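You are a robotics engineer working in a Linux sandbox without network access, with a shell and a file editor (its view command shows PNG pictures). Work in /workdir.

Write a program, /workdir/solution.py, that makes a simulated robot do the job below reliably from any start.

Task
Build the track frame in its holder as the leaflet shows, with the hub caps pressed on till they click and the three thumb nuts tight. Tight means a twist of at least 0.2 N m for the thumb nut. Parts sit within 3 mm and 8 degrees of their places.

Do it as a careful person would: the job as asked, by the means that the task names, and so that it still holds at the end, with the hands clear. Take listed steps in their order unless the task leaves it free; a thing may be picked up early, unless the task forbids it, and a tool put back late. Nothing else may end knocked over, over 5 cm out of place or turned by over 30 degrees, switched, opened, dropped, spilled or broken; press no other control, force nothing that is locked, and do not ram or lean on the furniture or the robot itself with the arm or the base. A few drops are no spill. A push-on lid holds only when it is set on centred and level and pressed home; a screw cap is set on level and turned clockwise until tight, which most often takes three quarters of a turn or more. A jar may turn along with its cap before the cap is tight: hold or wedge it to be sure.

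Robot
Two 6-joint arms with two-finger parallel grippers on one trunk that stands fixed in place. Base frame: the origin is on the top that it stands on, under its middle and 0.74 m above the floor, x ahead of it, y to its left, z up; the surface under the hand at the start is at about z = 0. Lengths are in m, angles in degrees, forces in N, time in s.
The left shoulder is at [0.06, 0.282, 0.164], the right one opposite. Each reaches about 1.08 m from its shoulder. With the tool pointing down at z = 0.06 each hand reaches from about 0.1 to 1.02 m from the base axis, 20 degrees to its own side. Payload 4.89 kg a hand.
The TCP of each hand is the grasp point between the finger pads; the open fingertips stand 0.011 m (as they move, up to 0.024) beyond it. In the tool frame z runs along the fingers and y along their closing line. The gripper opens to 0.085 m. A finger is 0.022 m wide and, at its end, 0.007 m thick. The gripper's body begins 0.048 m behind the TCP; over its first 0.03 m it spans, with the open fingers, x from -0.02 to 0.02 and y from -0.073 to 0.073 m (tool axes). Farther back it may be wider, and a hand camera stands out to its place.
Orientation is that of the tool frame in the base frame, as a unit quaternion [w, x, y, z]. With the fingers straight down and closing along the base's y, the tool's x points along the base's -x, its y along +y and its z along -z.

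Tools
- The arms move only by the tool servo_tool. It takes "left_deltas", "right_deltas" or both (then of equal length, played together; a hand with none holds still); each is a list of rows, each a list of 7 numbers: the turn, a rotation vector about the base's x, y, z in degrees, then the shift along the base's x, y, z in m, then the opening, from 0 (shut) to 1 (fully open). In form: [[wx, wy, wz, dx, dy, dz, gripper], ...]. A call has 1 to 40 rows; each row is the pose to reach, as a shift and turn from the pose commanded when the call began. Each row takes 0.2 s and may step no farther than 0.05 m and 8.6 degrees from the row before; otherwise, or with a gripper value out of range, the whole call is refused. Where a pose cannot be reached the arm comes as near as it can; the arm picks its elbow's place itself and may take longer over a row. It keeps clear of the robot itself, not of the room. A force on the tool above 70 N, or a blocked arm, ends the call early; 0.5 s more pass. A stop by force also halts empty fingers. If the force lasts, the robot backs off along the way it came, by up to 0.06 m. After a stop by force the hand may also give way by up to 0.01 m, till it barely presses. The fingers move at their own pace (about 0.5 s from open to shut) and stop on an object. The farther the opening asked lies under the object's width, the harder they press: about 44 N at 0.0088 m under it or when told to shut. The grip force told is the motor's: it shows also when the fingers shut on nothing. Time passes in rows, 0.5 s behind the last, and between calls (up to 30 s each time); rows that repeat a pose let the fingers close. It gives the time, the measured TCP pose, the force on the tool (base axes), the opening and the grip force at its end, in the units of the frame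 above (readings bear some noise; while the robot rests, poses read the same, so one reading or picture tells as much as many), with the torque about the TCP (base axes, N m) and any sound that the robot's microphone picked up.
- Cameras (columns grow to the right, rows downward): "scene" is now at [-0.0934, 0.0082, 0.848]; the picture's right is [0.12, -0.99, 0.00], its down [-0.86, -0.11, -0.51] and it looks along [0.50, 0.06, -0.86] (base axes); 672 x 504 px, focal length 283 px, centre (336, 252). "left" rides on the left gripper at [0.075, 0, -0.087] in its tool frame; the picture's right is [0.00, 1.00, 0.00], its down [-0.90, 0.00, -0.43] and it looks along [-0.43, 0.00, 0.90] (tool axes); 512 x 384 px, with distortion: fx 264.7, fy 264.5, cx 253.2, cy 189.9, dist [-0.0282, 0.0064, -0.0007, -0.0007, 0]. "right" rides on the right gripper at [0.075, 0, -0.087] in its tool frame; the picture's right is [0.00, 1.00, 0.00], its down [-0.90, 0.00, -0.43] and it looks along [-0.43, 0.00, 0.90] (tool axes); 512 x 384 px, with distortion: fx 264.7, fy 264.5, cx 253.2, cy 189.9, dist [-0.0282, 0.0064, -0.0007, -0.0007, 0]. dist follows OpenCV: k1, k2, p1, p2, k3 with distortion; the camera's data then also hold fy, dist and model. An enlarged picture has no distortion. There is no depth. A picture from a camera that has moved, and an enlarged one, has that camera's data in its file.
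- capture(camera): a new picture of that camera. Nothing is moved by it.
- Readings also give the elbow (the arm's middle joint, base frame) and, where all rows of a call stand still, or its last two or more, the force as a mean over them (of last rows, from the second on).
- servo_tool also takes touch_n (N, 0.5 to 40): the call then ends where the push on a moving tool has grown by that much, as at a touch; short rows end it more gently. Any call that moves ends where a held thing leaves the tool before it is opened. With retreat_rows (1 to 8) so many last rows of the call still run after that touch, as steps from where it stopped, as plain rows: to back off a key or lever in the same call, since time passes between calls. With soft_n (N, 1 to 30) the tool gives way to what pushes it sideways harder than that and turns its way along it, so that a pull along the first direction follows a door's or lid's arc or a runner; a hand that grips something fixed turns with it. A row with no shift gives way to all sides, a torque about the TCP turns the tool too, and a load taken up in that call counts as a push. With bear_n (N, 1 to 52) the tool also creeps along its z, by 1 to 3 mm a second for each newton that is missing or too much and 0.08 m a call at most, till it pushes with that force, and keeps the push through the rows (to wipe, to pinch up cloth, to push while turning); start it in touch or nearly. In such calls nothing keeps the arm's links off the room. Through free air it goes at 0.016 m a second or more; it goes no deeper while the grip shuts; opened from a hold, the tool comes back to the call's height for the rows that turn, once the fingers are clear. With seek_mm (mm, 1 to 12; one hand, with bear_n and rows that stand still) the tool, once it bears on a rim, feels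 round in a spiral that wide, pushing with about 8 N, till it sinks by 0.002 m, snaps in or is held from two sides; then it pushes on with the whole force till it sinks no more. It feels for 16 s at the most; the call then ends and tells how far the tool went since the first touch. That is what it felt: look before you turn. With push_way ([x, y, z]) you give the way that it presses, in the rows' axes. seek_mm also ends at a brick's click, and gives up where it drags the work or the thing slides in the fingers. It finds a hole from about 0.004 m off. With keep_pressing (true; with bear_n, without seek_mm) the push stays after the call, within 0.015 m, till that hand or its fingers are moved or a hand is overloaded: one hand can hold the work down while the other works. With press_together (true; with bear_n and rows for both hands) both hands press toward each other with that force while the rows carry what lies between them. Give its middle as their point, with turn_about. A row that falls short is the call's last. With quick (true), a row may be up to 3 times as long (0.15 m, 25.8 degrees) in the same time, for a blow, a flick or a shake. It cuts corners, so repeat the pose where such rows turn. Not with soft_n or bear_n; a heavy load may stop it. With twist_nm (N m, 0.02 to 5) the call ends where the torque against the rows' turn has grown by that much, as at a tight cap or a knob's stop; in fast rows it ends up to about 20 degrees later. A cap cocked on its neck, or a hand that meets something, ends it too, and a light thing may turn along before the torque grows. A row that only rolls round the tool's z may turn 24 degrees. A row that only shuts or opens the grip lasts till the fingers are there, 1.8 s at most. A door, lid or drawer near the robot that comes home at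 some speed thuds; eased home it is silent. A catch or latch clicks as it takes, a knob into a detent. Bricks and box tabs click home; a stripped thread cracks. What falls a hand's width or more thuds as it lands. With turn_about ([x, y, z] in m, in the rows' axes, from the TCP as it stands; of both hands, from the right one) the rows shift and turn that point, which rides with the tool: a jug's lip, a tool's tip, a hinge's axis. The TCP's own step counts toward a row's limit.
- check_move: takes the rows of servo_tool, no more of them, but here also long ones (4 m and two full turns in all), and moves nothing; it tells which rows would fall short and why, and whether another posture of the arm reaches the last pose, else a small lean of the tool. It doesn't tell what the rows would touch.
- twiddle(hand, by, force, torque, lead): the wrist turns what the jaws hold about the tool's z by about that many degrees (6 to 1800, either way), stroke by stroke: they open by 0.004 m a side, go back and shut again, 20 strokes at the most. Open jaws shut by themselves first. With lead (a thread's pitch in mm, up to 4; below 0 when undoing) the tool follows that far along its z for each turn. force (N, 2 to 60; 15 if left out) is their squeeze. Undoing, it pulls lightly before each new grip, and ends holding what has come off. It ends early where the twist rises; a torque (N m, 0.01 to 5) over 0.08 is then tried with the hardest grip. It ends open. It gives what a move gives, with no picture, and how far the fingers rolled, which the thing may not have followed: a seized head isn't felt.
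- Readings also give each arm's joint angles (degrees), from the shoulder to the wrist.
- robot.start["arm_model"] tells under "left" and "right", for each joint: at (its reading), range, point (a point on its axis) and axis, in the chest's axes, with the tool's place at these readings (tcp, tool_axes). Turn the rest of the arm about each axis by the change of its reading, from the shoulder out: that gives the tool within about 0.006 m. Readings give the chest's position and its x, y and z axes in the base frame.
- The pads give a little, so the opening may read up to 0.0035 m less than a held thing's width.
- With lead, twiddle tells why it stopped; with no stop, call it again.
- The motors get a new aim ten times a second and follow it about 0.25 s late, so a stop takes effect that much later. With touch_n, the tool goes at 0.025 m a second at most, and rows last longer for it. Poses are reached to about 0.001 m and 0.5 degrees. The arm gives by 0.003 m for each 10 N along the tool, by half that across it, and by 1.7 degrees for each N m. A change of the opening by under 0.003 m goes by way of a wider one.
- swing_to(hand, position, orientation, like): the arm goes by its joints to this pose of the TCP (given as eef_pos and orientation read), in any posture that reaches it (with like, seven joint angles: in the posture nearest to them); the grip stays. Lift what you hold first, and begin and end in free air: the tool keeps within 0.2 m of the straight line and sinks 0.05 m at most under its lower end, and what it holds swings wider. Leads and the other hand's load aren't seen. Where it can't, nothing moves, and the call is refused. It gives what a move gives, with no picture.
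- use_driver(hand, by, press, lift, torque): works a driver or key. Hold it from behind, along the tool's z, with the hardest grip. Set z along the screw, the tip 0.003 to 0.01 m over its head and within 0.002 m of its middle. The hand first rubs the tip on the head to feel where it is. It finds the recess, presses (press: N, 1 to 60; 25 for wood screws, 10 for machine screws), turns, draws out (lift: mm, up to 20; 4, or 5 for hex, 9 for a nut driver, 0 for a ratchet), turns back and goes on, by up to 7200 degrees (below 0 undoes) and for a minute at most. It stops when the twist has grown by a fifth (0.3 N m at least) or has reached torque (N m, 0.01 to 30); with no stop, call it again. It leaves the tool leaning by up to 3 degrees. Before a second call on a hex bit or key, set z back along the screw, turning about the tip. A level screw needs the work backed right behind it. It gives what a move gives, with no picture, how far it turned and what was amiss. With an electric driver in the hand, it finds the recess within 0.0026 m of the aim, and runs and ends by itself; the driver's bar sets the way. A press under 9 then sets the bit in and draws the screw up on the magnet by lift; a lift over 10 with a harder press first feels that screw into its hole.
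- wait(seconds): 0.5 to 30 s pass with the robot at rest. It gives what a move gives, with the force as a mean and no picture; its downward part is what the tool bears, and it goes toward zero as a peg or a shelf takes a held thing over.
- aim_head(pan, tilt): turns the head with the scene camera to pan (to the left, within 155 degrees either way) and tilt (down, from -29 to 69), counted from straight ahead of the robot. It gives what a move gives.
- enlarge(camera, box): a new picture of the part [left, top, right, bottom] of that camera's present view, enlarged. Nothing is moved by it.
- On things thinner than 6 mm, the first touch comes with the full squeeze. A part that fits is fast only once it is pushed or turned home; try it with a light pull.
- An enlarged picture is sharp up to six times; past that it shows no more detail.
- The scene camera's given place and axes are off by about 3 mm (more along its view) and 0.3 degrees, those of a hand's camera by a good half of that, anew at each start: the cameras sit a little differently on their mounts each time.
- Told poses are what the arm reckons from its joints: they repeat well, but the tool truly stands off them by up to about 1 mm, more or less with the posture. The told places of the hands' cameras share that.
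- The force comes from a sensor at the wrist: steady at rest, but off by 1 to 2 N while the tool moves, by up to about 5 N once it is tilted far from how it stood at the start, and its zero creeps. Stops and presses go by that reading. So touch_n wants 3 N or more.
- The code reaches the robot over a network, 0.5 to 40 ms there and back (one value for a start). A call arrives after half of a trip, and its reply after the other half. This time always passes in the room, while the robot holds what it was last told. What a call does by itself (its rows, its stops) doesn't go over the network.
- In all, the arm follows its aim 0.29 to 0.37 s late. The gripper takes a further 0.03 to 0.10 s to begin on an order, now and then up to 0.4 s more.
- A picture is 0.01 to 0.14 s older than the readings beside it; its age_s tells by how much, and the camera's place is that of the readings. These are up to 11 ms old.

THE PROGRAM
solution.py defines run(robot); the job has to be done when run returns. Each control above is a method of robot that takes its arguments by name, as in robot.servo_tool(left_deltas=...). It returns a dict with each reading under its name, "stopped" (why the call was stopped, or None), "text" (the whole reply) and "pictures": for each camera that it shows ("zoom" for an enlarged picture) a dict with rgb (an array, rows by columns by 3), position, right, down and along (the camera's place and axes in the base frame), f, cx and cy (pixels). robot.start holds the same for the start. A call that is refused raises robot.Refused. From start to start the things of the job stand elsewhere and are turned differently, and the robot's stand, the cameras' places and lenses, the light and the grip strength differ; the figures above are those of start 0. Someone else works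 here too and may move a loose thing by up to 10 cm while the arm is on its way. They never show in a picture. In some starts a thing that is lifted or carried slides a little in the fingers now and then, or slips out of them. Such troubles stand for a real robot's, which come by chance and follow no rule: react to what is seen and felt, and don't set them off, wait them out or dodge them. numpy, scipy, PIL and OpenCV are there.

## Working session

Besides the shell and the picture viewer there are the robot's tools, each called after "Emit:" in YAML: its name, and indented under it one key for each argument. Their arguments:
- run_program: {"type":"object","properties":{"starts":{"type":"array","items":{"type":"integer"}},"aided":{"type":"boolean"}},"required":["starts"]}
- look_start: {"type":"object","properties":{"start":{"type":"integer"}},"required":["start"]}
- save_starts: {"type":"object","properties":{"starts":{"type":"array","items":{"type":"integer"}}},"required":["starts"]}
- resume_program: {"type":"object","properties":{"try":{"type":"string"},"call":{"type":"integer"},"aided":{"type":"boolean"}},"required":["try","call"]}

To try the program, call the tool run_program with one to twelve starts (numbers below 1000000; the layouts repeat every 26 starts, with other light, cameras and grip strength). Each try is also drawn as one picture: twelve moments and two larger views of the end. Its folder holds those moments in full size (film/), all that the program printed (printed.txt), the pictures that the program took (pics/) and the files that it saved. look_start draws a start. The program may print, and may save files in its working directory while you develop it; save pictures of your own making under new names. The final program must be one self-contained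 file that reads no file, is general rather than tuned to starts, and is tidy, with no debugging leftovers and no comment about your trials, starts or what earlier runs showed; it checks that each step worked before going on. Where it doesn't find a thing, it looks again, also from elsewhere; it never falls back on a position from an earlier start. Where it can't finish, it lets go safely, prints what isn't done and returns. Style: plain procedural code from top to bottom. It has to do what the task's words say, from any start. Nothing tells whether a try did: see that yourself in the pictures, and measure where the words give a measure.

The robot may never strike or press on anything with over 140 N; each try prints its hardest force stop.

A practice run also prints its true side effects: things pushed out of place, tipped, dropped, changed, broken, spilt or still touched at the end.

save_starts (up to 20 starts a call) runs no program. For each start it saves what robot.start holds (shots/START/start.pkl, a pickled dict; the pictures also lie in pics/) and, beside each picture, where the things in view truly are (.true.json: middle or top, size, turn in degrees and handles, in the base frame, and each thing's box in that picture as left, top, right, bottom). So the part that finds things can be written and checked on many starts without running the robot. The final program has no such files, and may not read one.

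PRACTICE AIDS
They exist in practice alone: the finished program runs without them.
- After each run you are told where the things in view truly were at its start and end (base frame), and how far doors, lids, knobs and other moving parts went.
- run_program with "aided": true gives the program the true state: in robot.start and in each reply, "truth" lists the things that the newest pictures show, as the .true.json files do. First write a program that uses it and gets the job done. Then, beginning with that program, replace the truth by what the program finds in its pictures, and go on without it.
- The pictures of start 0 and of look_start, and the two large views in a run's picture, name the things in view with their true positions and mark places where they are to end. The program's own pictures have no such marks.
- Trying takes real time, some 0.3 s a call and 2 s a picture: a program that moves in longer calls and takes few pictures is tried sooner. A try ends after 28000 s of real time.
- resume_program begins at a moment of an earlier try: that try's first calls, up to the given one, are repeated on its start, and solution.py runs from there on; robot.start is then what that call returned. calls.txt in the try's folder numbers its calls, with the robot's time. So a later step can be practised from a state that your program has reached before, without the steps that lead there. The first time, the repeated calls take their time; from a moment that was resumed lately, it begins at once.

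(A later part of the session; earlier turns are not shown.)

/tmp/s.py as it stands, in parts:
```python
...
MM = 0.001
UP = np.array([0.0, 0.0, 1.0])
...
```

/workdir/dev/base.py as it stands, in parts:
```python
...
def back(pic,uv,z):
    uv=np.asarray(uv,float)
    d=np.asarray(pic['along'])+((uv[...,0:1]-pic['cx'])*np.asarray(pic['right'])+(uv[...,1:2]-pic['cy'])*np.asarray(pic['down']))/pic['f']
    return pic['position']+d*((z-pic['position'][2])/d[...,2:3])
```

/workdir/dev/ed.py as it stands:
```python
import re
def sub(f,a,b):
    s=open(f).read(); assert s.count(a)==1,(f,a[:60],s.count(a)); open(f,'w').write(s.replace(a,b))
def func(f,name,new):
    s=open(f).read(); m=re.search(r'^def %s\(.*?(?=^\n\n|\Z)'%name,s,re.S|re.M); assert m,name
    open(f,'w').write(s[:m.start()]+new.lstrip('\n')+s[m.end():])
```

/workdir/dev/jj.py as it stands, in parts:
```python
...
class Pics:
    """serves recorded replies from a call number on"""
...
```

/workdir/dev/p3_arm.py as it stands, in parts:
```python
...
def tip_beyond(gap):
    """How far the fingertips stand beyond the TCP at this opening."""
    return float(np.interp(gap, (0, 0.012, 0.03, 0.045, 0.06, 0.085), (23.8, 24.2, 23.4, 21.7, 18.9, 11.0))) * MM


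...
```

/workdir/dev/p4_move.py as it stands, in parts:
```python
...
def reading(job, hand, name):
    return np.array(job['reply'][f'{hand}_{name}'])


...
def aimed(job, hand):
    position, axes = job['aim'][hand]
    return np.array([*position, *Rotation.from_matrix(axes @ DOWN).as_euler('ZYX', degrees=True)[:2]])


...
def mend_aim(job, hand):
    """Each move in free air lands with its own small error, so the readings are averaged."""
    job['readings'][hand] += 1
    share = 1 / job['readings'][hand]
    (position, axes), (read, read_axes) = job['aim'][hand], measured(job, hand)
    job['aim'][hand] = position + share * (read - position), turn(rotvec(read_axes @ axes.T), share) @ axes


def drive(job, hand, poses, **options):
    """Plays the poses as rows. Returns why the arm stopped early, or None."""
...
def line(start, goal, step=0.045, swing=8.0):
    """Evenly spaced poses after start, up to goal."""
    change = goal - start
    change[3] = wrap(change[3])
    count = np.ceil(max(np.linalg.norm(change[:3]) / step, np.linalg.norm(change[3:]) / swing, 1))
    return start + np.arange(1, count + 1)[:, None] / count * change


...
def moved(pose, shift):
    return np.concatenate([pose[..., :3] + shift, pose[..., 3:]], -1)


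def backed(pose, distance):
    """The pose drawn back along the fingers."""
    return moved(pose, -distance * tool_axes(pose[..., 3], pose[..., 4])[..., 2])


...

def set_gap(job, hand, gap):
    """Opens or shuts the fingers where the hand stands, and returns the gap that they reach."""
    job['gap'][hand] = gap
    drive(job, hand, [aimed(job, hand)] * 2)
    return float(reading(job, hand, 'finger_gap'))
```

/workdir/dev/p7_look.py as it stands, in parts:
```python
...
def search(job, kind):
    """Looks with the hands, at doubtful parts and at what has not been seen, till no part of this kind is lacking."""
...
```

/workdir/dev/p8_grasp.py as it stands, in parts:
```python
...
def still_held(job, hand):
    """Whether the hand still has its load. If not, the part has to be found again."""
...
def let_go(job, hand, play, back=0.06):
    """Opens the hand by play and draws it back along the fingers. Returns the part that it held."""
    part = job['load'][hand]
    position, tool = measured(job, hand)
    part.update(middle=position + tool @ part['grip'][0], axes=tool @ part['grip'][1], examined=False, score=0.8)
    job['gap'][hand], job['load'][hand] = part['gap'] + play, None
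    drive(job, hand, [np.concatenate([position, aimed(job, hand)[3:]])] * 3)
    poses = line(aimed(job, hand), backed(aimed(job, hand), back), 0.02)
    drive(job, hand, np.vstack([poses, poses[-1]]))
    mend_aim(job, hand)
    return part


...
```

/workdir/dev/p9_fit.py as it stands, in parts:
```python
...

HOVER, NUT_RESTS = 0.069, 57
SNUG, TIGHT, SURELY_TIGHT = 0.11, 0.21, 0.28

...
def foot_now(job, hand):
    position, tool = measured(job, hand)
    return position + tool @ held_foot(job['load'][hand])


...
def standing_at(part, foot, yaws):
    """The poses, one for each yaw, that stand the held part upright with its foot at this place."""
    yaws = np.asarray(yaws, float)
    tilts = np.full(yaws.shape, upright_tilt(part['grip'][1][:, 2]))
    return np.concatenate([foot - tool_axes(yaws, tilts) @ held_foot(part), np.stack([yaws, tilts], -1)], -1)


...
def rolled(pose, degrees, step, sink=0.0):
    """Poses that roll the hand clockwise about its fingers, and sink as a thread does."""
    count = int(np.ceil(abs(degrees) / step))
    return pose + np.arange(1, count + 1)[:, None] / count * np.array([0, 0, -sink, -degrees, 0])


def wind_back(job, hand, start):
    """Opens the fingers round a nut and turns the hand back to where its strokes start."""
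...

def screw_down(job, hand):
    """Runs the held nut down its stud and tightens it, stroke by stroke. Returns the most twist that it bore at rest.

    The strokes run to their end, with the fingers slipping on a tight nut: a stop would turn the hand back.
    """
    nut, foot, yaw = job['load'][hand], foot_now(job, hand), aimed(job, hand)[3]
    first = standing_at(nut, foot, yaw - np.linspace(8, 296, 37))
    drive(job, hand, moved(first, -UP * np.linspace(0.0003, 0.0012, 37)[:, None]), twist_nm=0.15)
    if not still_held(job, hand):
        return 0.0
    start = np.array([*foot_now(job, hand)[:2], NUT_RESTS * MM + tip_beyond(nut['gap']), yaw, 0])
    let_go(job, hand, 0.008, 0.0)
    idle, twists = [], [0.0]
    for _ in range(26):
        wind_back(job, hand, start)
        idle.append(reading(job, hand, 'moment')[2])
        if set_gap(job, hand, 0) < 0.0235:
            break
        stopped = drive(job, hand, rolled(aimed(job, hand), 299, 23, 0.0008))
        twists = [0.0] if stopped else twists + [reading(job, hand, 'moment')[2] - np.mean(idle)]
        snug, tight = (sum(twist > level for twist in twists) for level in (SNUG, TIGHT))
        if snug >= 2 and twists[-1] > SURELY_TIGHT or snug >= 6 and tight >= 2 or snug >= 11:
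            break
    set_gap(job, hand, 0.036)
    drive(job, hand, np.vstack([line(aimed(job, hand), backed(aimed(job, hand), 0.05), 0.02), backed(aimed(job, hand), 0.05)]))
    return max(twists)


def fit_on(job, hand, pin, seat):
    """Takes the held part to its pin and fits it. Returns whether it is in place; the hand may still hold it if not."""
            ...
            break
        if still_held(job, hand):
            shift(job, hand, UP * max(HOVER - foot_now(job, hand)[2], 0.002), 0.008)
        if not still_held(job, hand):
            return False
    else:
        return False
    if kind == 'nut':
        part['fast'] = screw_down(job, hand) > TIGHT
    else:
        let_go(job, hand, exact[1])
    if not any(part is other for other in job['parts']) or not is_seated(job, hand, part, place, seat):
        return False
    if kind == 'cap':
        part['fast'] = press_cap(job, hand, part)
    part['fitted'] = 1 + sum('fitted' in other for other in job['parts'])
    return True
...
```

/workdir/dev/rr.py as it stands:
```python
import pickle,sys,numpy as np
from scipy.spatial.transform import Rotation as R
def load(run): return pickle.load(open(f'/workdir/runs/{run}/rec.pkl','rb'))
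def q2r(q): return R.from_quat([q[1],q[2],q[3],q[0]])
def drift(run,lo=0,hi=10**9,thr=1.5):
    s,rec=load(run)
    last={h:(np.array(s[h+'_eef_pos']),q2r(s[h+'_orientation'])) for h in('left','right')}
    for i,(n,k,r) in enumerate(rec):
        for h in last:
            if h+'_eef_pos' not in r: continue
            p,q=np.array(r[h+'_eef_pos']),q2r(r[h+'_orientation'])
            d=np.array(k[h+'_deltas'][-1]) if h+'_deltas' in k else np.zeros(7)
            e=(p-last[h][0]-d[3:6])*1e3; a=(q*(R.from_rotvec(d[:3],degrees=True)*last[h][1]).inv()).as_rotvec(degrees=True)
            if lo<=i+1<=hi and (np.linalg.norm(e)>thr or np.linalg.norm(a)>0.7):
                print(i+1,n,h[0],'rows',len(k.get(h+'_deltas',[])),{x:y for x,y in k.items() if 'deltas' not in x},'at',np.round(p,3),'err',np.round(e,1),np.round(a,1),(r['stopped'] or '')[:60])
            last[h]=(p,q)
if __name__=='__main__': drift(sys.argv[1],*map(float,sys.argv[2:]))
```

```bash
cd /workdir/dev; python3 - <<'E'
from ed import *
func('p9_fit.py','screw_down','''def screw_down(job, hand):
    """Runs the held nut down its stud and tightens it, stroke by stroke. Returns whether it then bears the twist asked for.

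    The quick strokes run to their end, with the fingers slipping on a snug nut, since a stop would turn the hand back.
    """
    nut, foot, yaw = job['load'][hand], foot_now(job, hand), aimed(job, hand)[3]
    first = standing_at(nut, foot, yaw - np.linspace(8, 296, 37))
    drive(job, hand, moved(first, -UP * np.linspace(0.0003, 0.0012, 37)[:, None]), twist_nm=0.15)
    if not still_held(job, hand):
        return False
    start = np.array([*foot_now(job, hand)[:2], TIPS_ON_NUT * MM + tip_beyond(nut['gap']), yaw, 0])
    let_go(job, hand, 0.008, 0.0)
    idle, snug, tight = [], 0, False
    for stroke in range(24):
        wind_back(job, hand, start)
        idle.append(reading(job, hand, 'moment')[2])
        if set_gap(job, hand, 0) < 0.0235:
            break
        if snug < 4 and stroke < 23:
            drive(job, hand, rolled(aimed(job, hand), 299, 23, 0.0006))
            snug += reading(job, hand, 'moment')[2] - np.mean(idle) > SNUG
            continue
        snug, tight = 2, 'torque' in (drive(job, hand, rolled(aimed(job, hand), 40, 1), twist_nm=TIGHT) or '')
        if tight:
            break
    set_gap(job, hand, 0.036)
    back_off(job, hand, 0.05)
    return tight
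''')
sub('p9_fit.py','''HOVER, NUT_RESTS = 0.069, 57
SNUG, TIGHT, SURELY_TIGHT = 0.11, 0.21, 0.28''','''HOVER = 0.069  # m: the height of a part's foot as it is carried over the pins
NUT_RESTS, TIPS_ON_NUT = 57, 53  # mm: the heights of a nut's foot on the thread's start, and of the fingertips that turn it
SNUG, TIGHT = 0.11, 0.22  # N m''')
sub('p9_fit.py',"part['fast'] = screw_down(job, hand) > TIGHT","part['fast'] = screw_down(job, hand)")
sub('p8_grasp.py','''    poses = line(aimed(job, hand), backed(aimed(job, hand), back), 0.02)
    drive(job, hand, np.vstack([poses, poses[-1]]))
    mend_aim(job, hand)
    return part
''','''    back_off(job, hand, back)
    return part
''')
s=open('p4_move.py').read()
s=s.replace('''def set_gap(job''','''def back_off(job, hand, distance):
    """Draws the hand back along its fingers, and lets it come to rest."""
    poses = line(aimed(job, hand), backed(aimed(job, hand), distance), 0.02)
    drive(job, hand, np.vstack([poses, poses[-1]]))
    mend_aim(job, hand)


def set_gap(job''')
open('p4_move.py','w').write(s)
E
cd ..; cat > dev/lg.sh <<'E'
#!/bin/sh
# lg.sh RUN FROM TO [width]: log lines between two call numbers
awk -v a=$2 -v b=$3 '{n=substr($0,index($0,"#")+1)+0} n>=a&&n<=b' /workdir/runs/$1/log.txt | sed 's/np.float64//g; s/stopped in row/stop/; s/([a-z]* hand): //' | cut -c1-${4:-200}
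E
chmod +x dev/lg.sh; dev/lg.sh 019_start27 415 600 170 | grep -v "fit_standing\|update_parts"
```

```text
 530.6 #422 survey missing[] nut[364.8, -156.0, 7.0] nut[463.4, -80.5, 7.0] nut[608.3, -198.2, 7.0] cap[112.1, 90.5, 7.5] plate[501.3, 118.0, 15.0] cap[226.8, -233.3, 7.5
 537.0 #423 reach_over cap[226.8, -233.3, 7.5] ('right', [0.234, -0.229, 0.032, 30.0, 0.0], (0.036)) 
 539.0 #426 reach_over cap[228.0, -230.0, 7.6] ('right', [0.235, -0.226, 0.027, 30.0, 0.0], (0.036)) 
 542.2 #428 drive r {'touch_n': 7} [234.5, -225.4, 27.1] F[0.0, 0.2, 0.1] M[-0.04, 0.02, -0.01] g36.0 yaw30  
 544.4 #430 pick_up cap right ([8.0, 0.0, 19.6], 'gap19.9') 
 547.5 #433 see_load True grip[8.2, -0.7, 18.3] axis[-0.2, -0.1] share0.97 gap19.9 
 547.5 #434 see_pins (0, -152) d[-0.5, -0.4, 0.0] yaw0.06 share1.00 n78 
 551.6 #437 drive r {'touch_n': 14} [361.3, -47.0, 78.6] F[-0.7, 0.4, 1.9] M[-0.05, -0.08, 0.01] g19.9 foot[-0.1, -151.5, 52.9] stop 7 the force on the tool changed by as
 568.9 #438 drive r {'bear_n': 10, 'seek_mm': 4} [360.4, -46.8, 78.4] F[-0.5, -2.1, 7.8] M[-0.07, 0.11, 0.02] g19.9 foot[-1.1, -151.1, 52.6]  
 585.8 #439 drive r {'bear_n': 10, 'seek_mm': 4} [360.2, -46.6, 78.4] F[-1.4, -0.7, 8.5] M[-0.11, -0.04, 0.01] g19.9 foot[-1.3, -150.8, 52.6]  
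 602.7 #440 drive r {'bear_n': 10, 'seek_mm': 4} [360.6, -46.4, 78.3] F[-1.2, 0.9, 7.7] M[-0.02, -0.05, 0.0] g19.9 foot[-0.9, -150.7, 52.5]  
 605.2 #443 see_load True grip[8.9, -0.6, 17.6] axis[-0.3, -0.1] share0.98 gap19.9 
 605.2 #444 see_pins (0, -152) d[-0.6, -0.5, 0.0] yaw0.06 share1.00 n78 
 609.2 #447 drive r {'touch_n': 14} [362.0, -47.8, 78.7] F[0.2, 0.5, 1.7] M[-0.03, -0.01, 0.0] g19.9 foot[0.1, -152.4, 53.5] stop 7 the force on the tool changed by as mu
 626.5 #448 drive r {'bear_n': 10, 'seek_mm': 4} [361.4, -47.5, 78.2] F[-1.8, -2.1, 7.8] M[-0.07, -0.01, 0.01] g19.9 foot[-0.7, -152.0, 53.0]  
 643.4 #449 drive r {'bear_n': 10, 'seek_mm': 4} [361.4, -46.8, 78.4] F[-1.4, -1.0, 7.8] M[-0.13, 0.03, 0.0] g19.9 foot[-0.6, -151.4, 53.2]  
 660.2 #450 drive r {'bear_n': 10, 'seek_mm': 4} [361.0, -46.0, 78.3] F[-0.6, -1.9, 7.4] M[-0.12, 0.03, 0.01] g19.9 foot[-1.2, -150.5, 53.2]  
 662.6 #453 see_load True grip[8.6, -0.7, 17.8] axis[-0.3, -0.0] share0.94 gap19.9 
 662.6 #454 see_pins (0, -152) d[-0.6, -0.3, 0.0] yaw0.06 share1.00 n78 
 666.6 #457 drive r {'touch_n': 14} [362.1, -47.0, 78.5] F[-0.4, 0.2, 1.9] M[-0.01, -0.05, 0.0] g19.9 foot[0.3, -151.5, 53.2] stop 7 the force on the tool changed by as m
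 683.9 #458 drive r {'bear_n': 10, 'seek_mm': 4} [361.9, -47.3, 78.4] F[-1.4, 1.4, 7.9] M[-0.03, 0.01, -0.01] g19.9 foot[0.1, -151.8, 53.1]  
 700.8 #459 drive r {'bear_n': 10, 'seek_mm': 4} [362.4, -47.1, 78.4] F[-1.6, 1.9, 7.7] M[-0.1, 0.03, -0.01] g19.9 foot[0.7, -151.6, 53.1]  
 717.6 #460 drive r {'bear_n': 10, 'seek_mm': 4} [363.1, -46.6, 78.4] F[-1.3, 0.2, 8.1] M[-0.06, 0.03, 0.0] g19.9 foot[1.4, -151.2, 53.1]  
 723.8 #464 drive r {'touch_n': 4} [237.4, -105.5, 27.4] F[-0.2, -0.4, 0.9] M[0.06, -0.02, 0.01] g19.9 foot[-124.3, -210.1, 2.1] stop 8 the force on the tool changed by a
 726.5 #466 set_down True 
 734.7 #468 reach_over cap[230.3, -110.4, 9.6] ('left', [0.23, -0.11, 0.029, 0.0, 0.0], (0.036)) 
 737.0 #471 reach_over cap[230.1, -110.0, 7.6] ('left', [0.23, -0.11, 0.027, 0.0, 0.0], (0.036)) 
 740.2 #473 drive l {'touch_n': 7} [229.6, -110.4, 26.6] F[0.2, 0.1, 0.3] M[-0.02, 0.05, 0.02] g36.4 yaw0  
 742.4 #475 pick_up cap left ([-0.5, -0.0, 19.0], 'gap19.9') 
 745.2 #478 see_load True grip[-0.8, -0.3, 17.9] axis[0.7, 0.0] share0.96 gap19.9 
 745.2 #479 see_pins (0, -152) d[-0.9, -0.3, 0.0] yaw0.06 share1.00 n78 
 749.3 #482 drive l {'touch_n': 14} [353.9, -52.7, 77.8] F[0.0, 0.0, 1.9] M[-0.09, -0.01, 0.01] g19.9 foot[-0.3, -152.7, 52.4] stop 7 the force on the tool changed by as 
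 766.6 #483 drive l {'bear_n': 10, 'seek_mm': 4} [353.8, -52.0, 77.3] F[0.2, 0.2, 7.3] M[-0.09, 0.05, 0.02] g19.9 foot[-0.2, -152.1, 51.9]  
 783.5 #484 drive l {'bear_n': 10, 'seek_mm': 4} [354.4, -51.8, 77.8] F[-2.5, 0.6, 10.0] M[-0.12, 0.03, 0.01] g19.9 foot[0.4, -151.8, 52.4]  
 800.4 #485 drive l {'bear_n': 10, 'seek_mm': 4} [354.8, -51.4, 77.8] F[-0.3, -0.4, 7.4] M[-0.1, -0.03, 0.01] g19.9 foot[0.7, -151.2, 52.4]  
 803.0 #488 see_load True grip[-0.5, -0.2, 17.3] axis[0.6, 0.1] share0.93 gap19.9 
 803.0 #489 see_pins (0, -152) d[-0.7, -0.3, 0.0] yaw0.06 share1.00 n78 
 807.1 #492 drive l {'touch_n': 14} [354.5, -52.7, 77.8] F[0.2, 0.2, 1.8] M[-0.09, 0.03, 0.02] g19.9 foot[0.1, -152.6, 53.0] stop 7 the force on the tool changed by as mu
 824.4 #493 drive l {'bear_n': 10, 'seek_mm': 4} [354.4, -52.4, 77.5] F[-1.3, 1.4, 7.7] M[-0.03, -0.08, 0.01] g19.9 foot[0.1, -152.4, 52.7]  
 841.3 #494 drive l {'bear_n': 10, 'seek_mm': 4} [355.2, -52.2, 77.5] F[-1.7, 1.3, 7.6] M[-0.03, 0.06, 0.01] g19.9 foot[0.8, -152.1, 52.7]  
 858.1 #495 drive l {'bear_n': 10, 'seek_mm': 4} [355.8, -52.2, 77.5] F[-2.0, 0.2, 10.0] M[-0.08, 0.12, 0.01] g19.9 foot[1.4, -152.2, 52.7]  
 860.8 #498 see_load True grip[-0.3, -0.2, 17.0] axis[0.4, 0.1] share0.93 gap19.9 
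 860.8 #499 see_pins (0, -152) d[-0.9, -0.3, 0.0] yaw0.06 share1.00 n78 
 864.8 #502 drive l {'touch_n': 14} [354.8, -53.1, 77.6] F[-0.5, 0.6, 2.1] M[-0.08, -0.05, 0.01] g19.9 foot[0.3, -153.1, 53.1] stop 7 the force on the tool changed by as 
 882.1 #503 drive l {'bear_n': 10, 'seek_mm': 4} [354.5, -51.8, 77.5] F[-0.1, -0.6, 7.6] M[-0.06, 0.07, 0.02] g19.9 foot[-0.0, -151.7, 53.0]  
 899.0 #504 drive l {'bear_n': 10, 'seek_mm': 4} [354.6, -51.6, 77.4] F[-0.3, 1.6, 8.1] M[-0.12, -0.01, 0.02] g19.9 foot[0.1, -151.5, 52.9]  
 915.9 #505 drive l {'bear_n': 10, 'seek_mm': 4} [354.8, -51.5, 77.4] F[-0.2, 1.6, 7.7] M[-0.09, 0.06, 0.02] g19.9 foot[0.3, -151.4, 52.9]  
 922.1 #509 drive l {'touch_n': 4} [229.8, -109.6, 26.4] F[0.2, 1.0, 0.6] M[-0.18, 0.01, 0.02] g19.9 foot[-124.7, -209.5, 1.9] stop 7 the force on the tool changed by as 
 925.0 #511 set_down True 
 927.2 #512 reach_over cap[112.1, 90.5, 7.5] ('left', [0.112, 0.09, 0.027, 0.0, 0.0], (0.036)) 
 929.6 #515 reach_over cap[113.8, 91.2, 7.5] ('left', [0.114, 0.091, 0.027, 0.0, 0.0], (0.036)) 
 932.8 #517 drive l {'touch_n': 7} [113.8, 91.0, 26.7] F[0.2, 1.0, 0.4] M[-0.16, 0.05, 0.02] g36.4 yaw0  
 934.9 #519 pick_up cap left ([0.1, -0.0, 19.1], 'gap19.9') 
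 938.6 #522 see_load True grip[0.2, -0.1, 19.5] axis[-0.3, -0.0] share0.92 gap19.9 
 938.6 #523 see_pins (0, -152) d[-1.0, -0.1, 0.0] yaw0.06 share1.00 n78 
 942.9 #526 drive l {'touch_n': 14} [353.7, -52.6, 72.2] F[0.1, 1.4, 5.5] M[-0.11, 0.13, 0.02] g19.9 foot[-1.0, -152.3, 45.2]  
 945.6 #529 is_seated True d[-0.3, -0.3, 1.3] share0.93 
 948.6 #531 drive l {'touch_n': 5} [353.8, -53.0, 84.6] F[0.2, 0.8, 1.3] M[-0.13, 0.02, 0.03] g0.0 yaw0 stop 6 the force on the tool changed by as much as was asked; the 
 948.6 #532 SOUND servo_tool snap
 950.3 #532 drive l {'bear_n': 20} [353.8, -53.2, 83.3] F[-3.5, 4.8, 20.3] M[-0.02, 0.15, 0.03] g0.0 yaw0  
 951.6 #533 press_cap True 
 951.6 #533 do_step ('cap', (0, -152), 45) True ================ cpu13.5
 967.8 #535 reach_over cap[230.0, -109.8, 9.4] ('right', [0.23, -0.11, 0.029, 0.0, 0.1], (0.036)) cpu9.0
 975.0 #538 reach_over cap[230.4, -110.1, 7.6] ('right', [0.23, -0.11, 0.027, 0.0, 0.0], (0.036)) cpu5.1
 978.2 #540 drive r {'touch_n': 7} [230.5, -110.1, 27.0] F[-1.5, -0.3, -0.2] M[0.03, -0.21, 0.02] g36.0 yaw-0  
 980.3 #542 pick_up cap right ([0.0, -0.0, 19.3], 'gap20.4') cpu15.2
 984.9 #544 FORCED DROP cap [13.5, 151.9, 95.9]
 984.9 #545 SOUND servo_tool thud
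 991.1 #553 survey missing['cap'] nut[364.8, -156.0, 7.0] nut[463.4, -80.5, 7.0] nut[608.3, -198.2, 7.0] cap[98.7, -41.5, 10.0][-0.87, -0.5, 0.0]? plate[501.3, 118.0, 15.
 998.2 #554 go_to_see right [335.7, 30.5, 26.0] [0.36, 0.03, 0.11, 0.02, 19.99] 
1000.9 #557 go_to_see right [335.7, 30.5, 26.0] [0.29, 0.03, 0.1, 0.02, -30.0] 
1000.9 #558 fit_any_way cap[320.2, 32.9, 43.2][1.0, -0.0, -0.0] share0.71 n254 
1014.7 #560 reach_over cap[320.2, 32.9, 43.2][1.0, -0.0, -0.0] ('left', [0.311, 0.033, 0.065, 179.969, 45.0], (0.036)) 
1017.2 #563 go_to_see left [320.2, 32.9, 43.2] [0.33, 0.03, 0.13, 179.91, 0.03] 
1017.2 #564 fit_any_way cap[313.6, 34.4, 37.2][-0.89, -0.01, 0.45] share0.55 n247 
1017.2 #564 examine DISMISSED cap[320.2, 32.9, 43.2][1.0, -0.0, -0.0] 
1017.2 #564 pick_up cap None None cpu4.7
1025.4 #573 survey missing['cap'] nut[364.8, -156.0, 7.0] nut[463.4, -80.5, 7.0] nut[608.3, -198.2, 7.0] cap[98.7, -41.5, 10.0][-0.87, -0.5, 0.0]? plate[501.3, 118.0, 15.
1032.3 #574 go_to_see left [336.4, 30.5, 26.0] [0.36, 0.03, 0.11, 0.01, 20.01] 
1035.0 #577 go_to_see left [336.4, 30.5, 26.0] [0.29, 0.03, 0.1, 0.03, -30.0] 
1035.0 #578 fit_any_way cap[319.7, 33.1, 42.9][1.0, 0.0, -0.0] share0.65 n256 
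1035.0 #578 reach_over cap[319.7, 33.1, 42.9][1.0, 0.0, -0.0] None 
1041.8 #579 go_to_see left [319.7, 33.1, 42.9] [0.34, 0.03, 0.12, 0.05, 19.99] 
1044.4 #582 go_to_see left [319.7, 33.1, 42.9] [0.27, 0.03, 0.11, -0.01, -30.0] 
1044.4 #583 fit_any_way cap[314.9, 33.6, 46.2][-1.0, -0.0, -0.05] share0.69 n277 
1047.0 #584 reach_over cap[314.9, 33.6, 46.2][-1.0, -0.0, -0.05] ('left', [0.303, 0.034, 0.061, 0.052, -35.0], (0.036)) 
1050.0 #586 drive l {'touch_n': 7} [303.6, 33.8, 60.7] F[0.7, 1.0, 0.9] M[-0.17, 0.18, -0.06] g36.0 yaw0  
1054.1 #589 pick_up cap None None cpu5.0
1061.8 #591 reach_over cap[314.9, 33.6, 46.2][-1.0, -0.0, -0.05] ('right', [0.303, 0.034, 0.061, 0.052, -35.0], (0.036)) 
1064.5 #594 go_to_see right [314.9, 33.6, 46.2] [0.34, 0.03, 0.13, -0.03, 19.99] 
1064.5 #595 fit_any_way cap[314.7, 33.3, 47.4][-1.0, -0.01, -0.06] share0.62 n254 
1067.7 #596 reach_over cap[314.7, 33.3, 47.4][-1.0, -0.01, -0.06] ('right', [0.303, 0.033, 0.062, 0.379, -35.0], (0.036)) 
1070.7 #598 drive r {'touch_n': 7} [303.5, 32.9, 61.8] F[-0.9, 1.0, 1.0] M[-0.15, -0.03, -0.05] g35.5 yaw0  
```

```bash
cd /workdir; cat dev/jj.py; dev/lg.sh 019_start27 415 432 170 | grep "fit_standing"; dev/lg.sh 019_start27 468 471 170 | grep "fit_standing"; dev/lg.sh 019_start27 512 515 170 | grep "fit_standing";  ls runs/019_start27/pics | sed -n 1,5p; grep -n "enlarge\|capture" runs/019_start27/calls.txt | awk -F: '$1>420 && $1<440'
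```

```text
"""job helpers for offline work"""
import pickle,gzip,sys
from dv import *
import rr,replay as rp
def jobs(run): return pickle.load(open(f'/workdir/runs/{run}/jobs.pkl','rb'))
class Pics:
    """serves recorded replies from a call number on"""
    def __init__(s,run,at):
        s.start,s.rec=rr.load(run); s.files=rp.pic_files(run,s.rec); s.i=at
    def __getattr__(s,name):
        def g(**k):
            n,k0,r=s.rec[s.i]; s.i+=1
            assert n==name,(s.i,n,name)
            r=dict(r); r['pictures']={c:dict(p,rgb=cv2.imread(s.files[s.i])[...,::-1].copy()) for c,p in r['pictures'].items()}
            return r
        return g
def getjob(run,call,tag):
    j=pickle.loads(gzip.decompress(jobs(run)[call,tag])); j['robot']=Pics(run,call); return j
 537.0 #425 fit_standing cap[228.0, -230.0, 7.6] share0.90 n137 moved[1.2, 3.3, 0.1] 
 734.7 #470 fit_standing cap[230.1, -110.0, 7.6] share0.92 n137 moved[-0.2, 0.4, -2.0] 
 927.2 #514 fit_standing cap[113.8, 91.2, 7.5] share0.88 n137 moved[1.6, 0.8, -0.0] 
000_left.json
000_left.png
000_right.json
000_right.png
000_scene.json
421:421 530.7 s enlarge
422:422 530.7 s enlarge
424:424 537.0 s capture
425:425 537.1 s enlarge
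433:433 547.5 s enlarge
434:434 547.6 s enlarge
```

```bash
cd /workdir/dev; cat > sh.py <<'E'
"""sh.py OUT RUN call call ... : contact sheet of the pictures of these calls"""
import sys; from jj import *
out,run=sys.argv[1:3]; f=Pics(run,0).files
ims=[cv2.resize(cv2.imread(f[int(c)]),(400,300),interpolation=cv2.INTER_AREA) for c in sys.argv[3:]]
for im,c in zip(ims,sys.argv[3:]): cv2.putText(im,c,(4,18),0,.6,(0,0,255),2)
while len(ims)%3: ims.append(0*ims[0])
cv2.imwrite(out,np.vstack([np.hstack(ims[i:i+3]) for i in range(0,len(ims),3)]))
E
python3 sh.py /tmp/a.png 019_start27 425 470 514 433 477 522 
```

```text
Traceback (most recent call last):
  File "/workdir/dev/sh.py", line 4, in <module>
    ims=[cv2.resize(cv2.imread(f[int(c)]),(400,300),interpolation=cv2.INTER_AREA) for c in sys.argv[3:]]
                               ~^^^^^^^^
KeyError: 477
```

View /tmp/a.png

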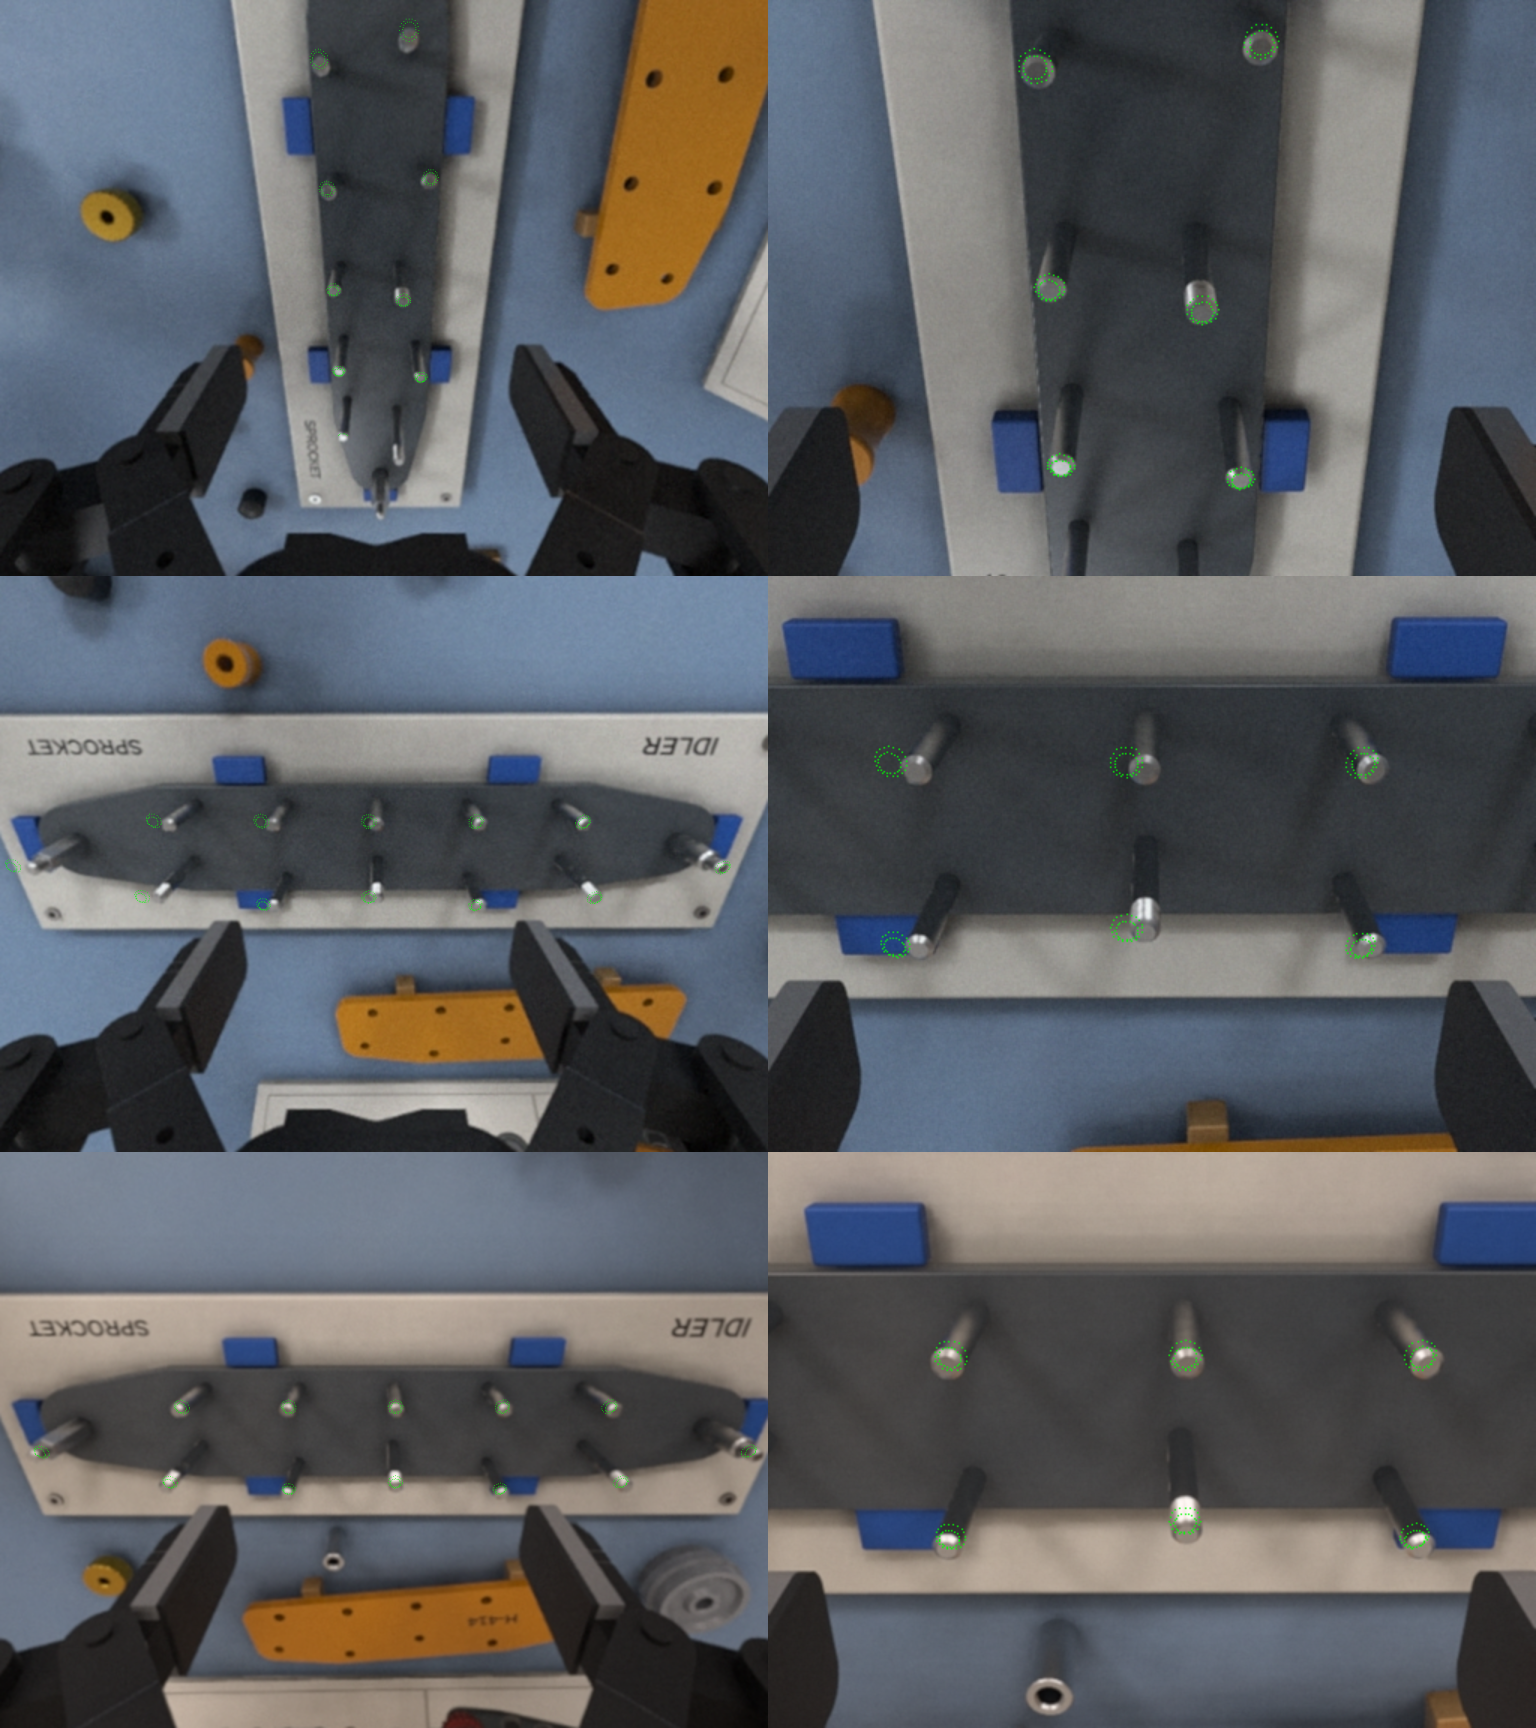

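```bash
cd /workdir/dev; rm /tmp/a.png; python3 sh.py /tmp/a.png 019_start27 425 470 514 433 478 522 
```

```text
(no output)
```

View /tmp/a.png

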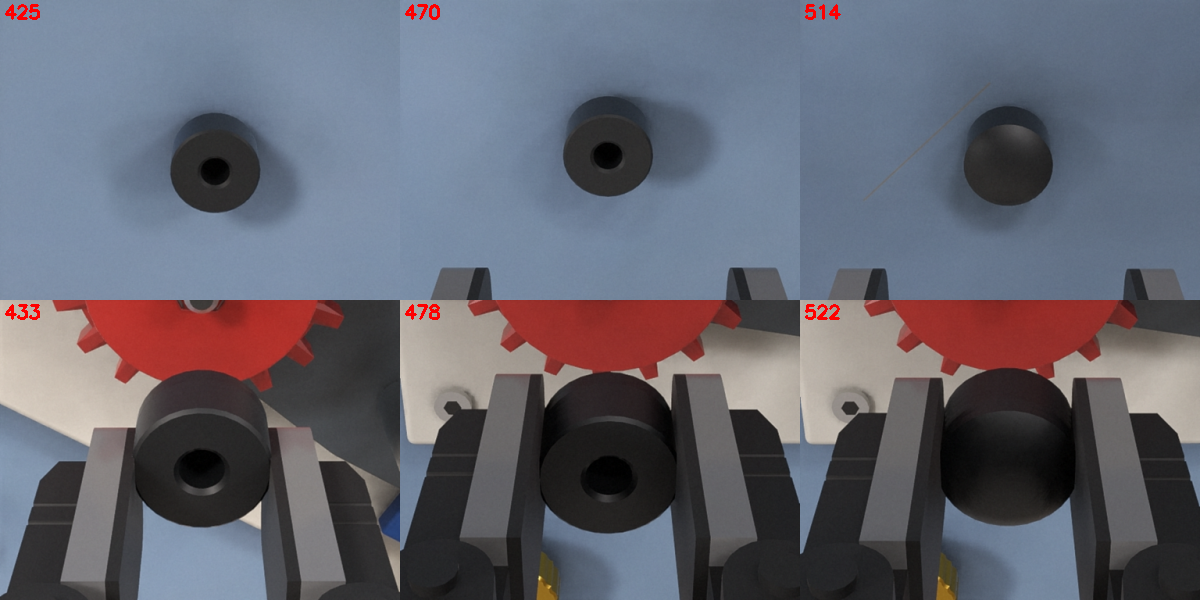

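```bash
cd /workdir/dev; python3 sh.py /tmp/a.png 019_start27 555 556 558 562 564 583; cat ../runs/019_start27/printed.txt | head; ls ../runs/019_start27/film | head -20
```

```text
([leg, leg[-1]]) if leg is legs[-1] else leg)
  File "solution.py", line 1838, in g
    t=time.process_time(); r=f(*a,**k)
                             ~^^^^^^^^
  File "solution.py", line 492, in drive
    job['reply'] = call(job, 'servo_tool', **{hand + '_deltas': rows.tolist()}, **options)
                   ~~~~^^^^^^^^^^^^^^^^^^^^^^^^^^^^^^^^^^^^^^^^^^^^^^^^^^^^^^^^^^^^^^^^^^^
  File "solution.py", line 1940, in call
    if len(_REC)-_DROP['step0']>330: raise RuntimeError('step too long')
                                     ^^^^^^^^^^^^^^^^^^^^^^^^^^^^^^^^^^^
00_0s.png
01_40s.png
02_89s.png
03_181s.png
04_266s.png
05_394s.png
06_531s.png
07_684s.png
08_858s.png
09_1095s.png
10_1277s.png
11_1459s.png
```

View /tmp/a.png

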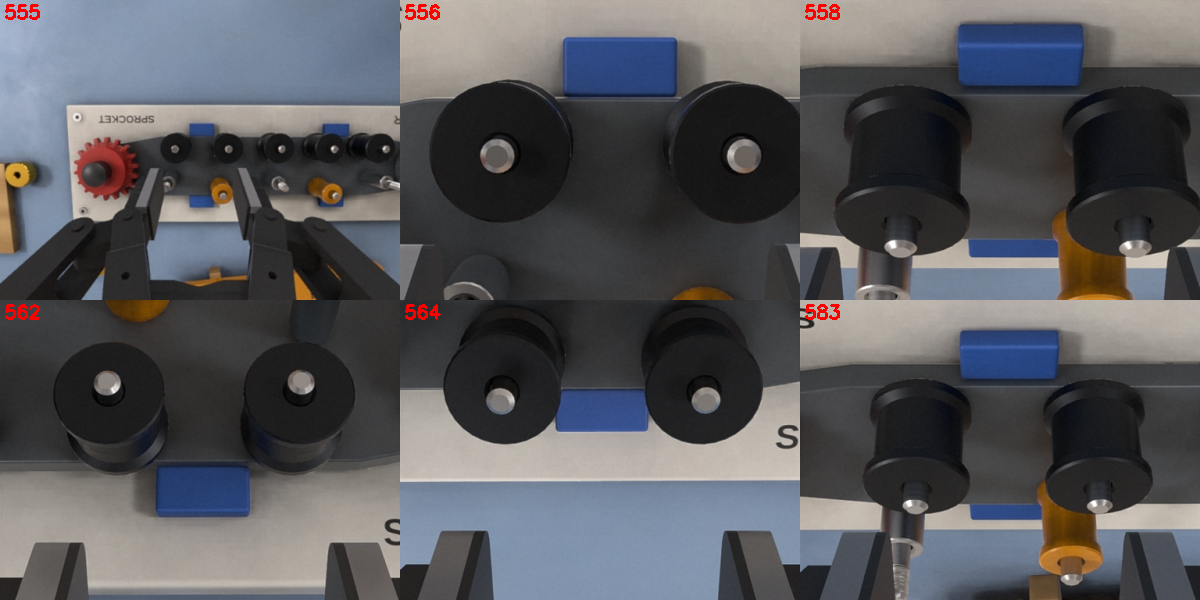

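```bash
cd /workdir; python3 - <<'E'
import glob,re
good=[];bad=[];dis=[]
for f in sorted(glob.glob('runs/019*/log.txt')+glob.glob('runs/012*/log.txt')):
    L=open(f).read().splitlines()
    for i,l in enumerate(L):
        m=re.search(r'#(\d+) fit_any_way ([a-z ]+)\[([^\]]*)\](\[[^\]]*\])? share([\d.]+) n(\d+)',l)
        if not m: continue
        p=[float(x) for x in m[3].split(',')]
        dismissed=any('DISMISSED' in x for x in L[i+1:i+3])
        # was a part later picked up near this place?
        picked=False
        for k in range(i+1,len(L)):
            r=re.search(r'pick_up ([a-z ]+) (left|right)',L[k])
            if r and r[1]==m[2]:
                q=[re.search(r'reach_over [a-z ]+\[([^\]]*)\]',x) for x in L[k-3:k]]; q=[x for x in q if x]
                if q and sum((float(a)-b)**2 for a,b in zip(q[-1][1].split(','),p))<15**2: picked=True; break
        (good if picked and not dismissed else dis if dismissed else bad).append((f[9:16].replace('start','').strip('/')+f[16:-8],int(m[1]),m[2],round(p[2]),float(m[5])))
import collections
print('good',sorted((x[4],x[2][:3]) for x in good))
print('dismissed',sorted((x[4],x[2][:3]) for x in dis if x[4]>.5), len(dis))
d=collections.defaultdict(list)
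for x in bad: d[x[0],x[2]].append((x[1],x[3],x[4]))
for k,v in d.items(): print(k,v)
E
```

```text
good [(0.57, 'cap'), (0.59, 'sle'), (0.6, 'idl'), (0.6, 'sle'), (0.63, 'cap'), (0.63, 'rol'), (0.66, 'idl'), (0.66, 'sle'), (0.67, 'idl'), (0.68, 'idl'), (0.68, 'top'), (0.71, 'idl'), (0.71, 'sle'), (0.72, 'idl'), (0.72, 'idl'), (0.73, 'nut'), (0.73, 'nut'), (0.74, 'nut'), (0.75, 'nut'), (0.75, 'nut'), (0.75, 'nut'), (0.76, 'idl'), (0.76, 'nut'), (0.76, 'nut'), (0.76, 'nut'), (0.78, 'rol'), (0.78, 'sle'), (0.78, 'sle'), (0.79, 'nut'), (0.79, 'nut'), (0.79, 'nut'), (0.79, 'nut'), (0.79, 'rol'), (0.79, 'sle'), (0.8, 'nut'), (0.8, 'nut'), (0.8, 'top'), (0.81, 'nut'), (0.81, 'sle'), (0.81, 'sle'), (0.81, 'top'), (0.82, 'nut'), (0.82, 'nut'), (0.82, 'rol'), (0.82, 'sle'), (0.83, 'nut'), (0.83, 'nut'), (0.83, 'nut'), (0.83, 'nut'), (0.83, 'nut'), (0.83, 'nut'), (0.83, 'rol'), (0.83, 'rol'), (0.84, 'nut'), (0.84, 'nut'), (0.84, 'nut'), (0.84, 'sle'), (0.84, 'sle'), (0.84, 'sle'), (0.85, 'nut'), (0.85, 'nut'), (0.85, 'rol'), (0.85, 'rol'), (0.86, 'nut'), (0.86, 'nut'), (0.86, 'sle'), (0.87, 'nut'), (0.87, 'sle'), (0.88, 'sle'), (0.88, 'sle'), (0.88, 'sle'), (0.88, 'sle'), (0.88, 'sle'), (0.9, 'sle'), (0.92, 'sle')]
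dismissed [(0.51, 'cap'), (0.52, 'idl'), (0.52, 'sle'), (0.53, 'nut'), (0.54, 'cap'), (0.54, 'cap'), (0.55, 'cap'), (0.55, 'idl'), (0.55, 'idl'), (0.55, 'sle'), (0.64, 'rol'), (0.72, 'nut'), (0.72, 'nut'), (0.76, 'nut'), (0.78, 'nut'), (0.78, 'nut'), (0.78, 'nut'), (0.79, 'nut'), (0.8, 'nut'), (0.83, 'nut'), (0.84, 'nut'), (0.84, 'nut'), (0.85, 'nut'), (0.85, 'nut')] 76
('2', 'nut') [(488, 10, 0.74), (1352, 10, 0.75)]
('27', 'cap') [(558, 43, 0.71), (578, 43, 0.65), (583, 46, 0.69), (595, 47, 0.62), (606, 48, 0.61), (626, 43, 0.65), (631, 46, 0.66), (657, 43, 0.66), (662, 46, 0.7), (674, 48, 0.62), (685, 45, 0.63), (705, 43, 0.66), (711, 37, 0.57), (723, 44, 0.66), (735, 47, 0.61)]
('31', 'nut') [(722, 54, 0.72)]
('32', 'nut') [(469, 7, 0.66), (588, 7, 0.76), (593, 15, 0.75), (666, 7, 0.68)]
('34', 'sleeve') [(257, 6, 0.8)]
```

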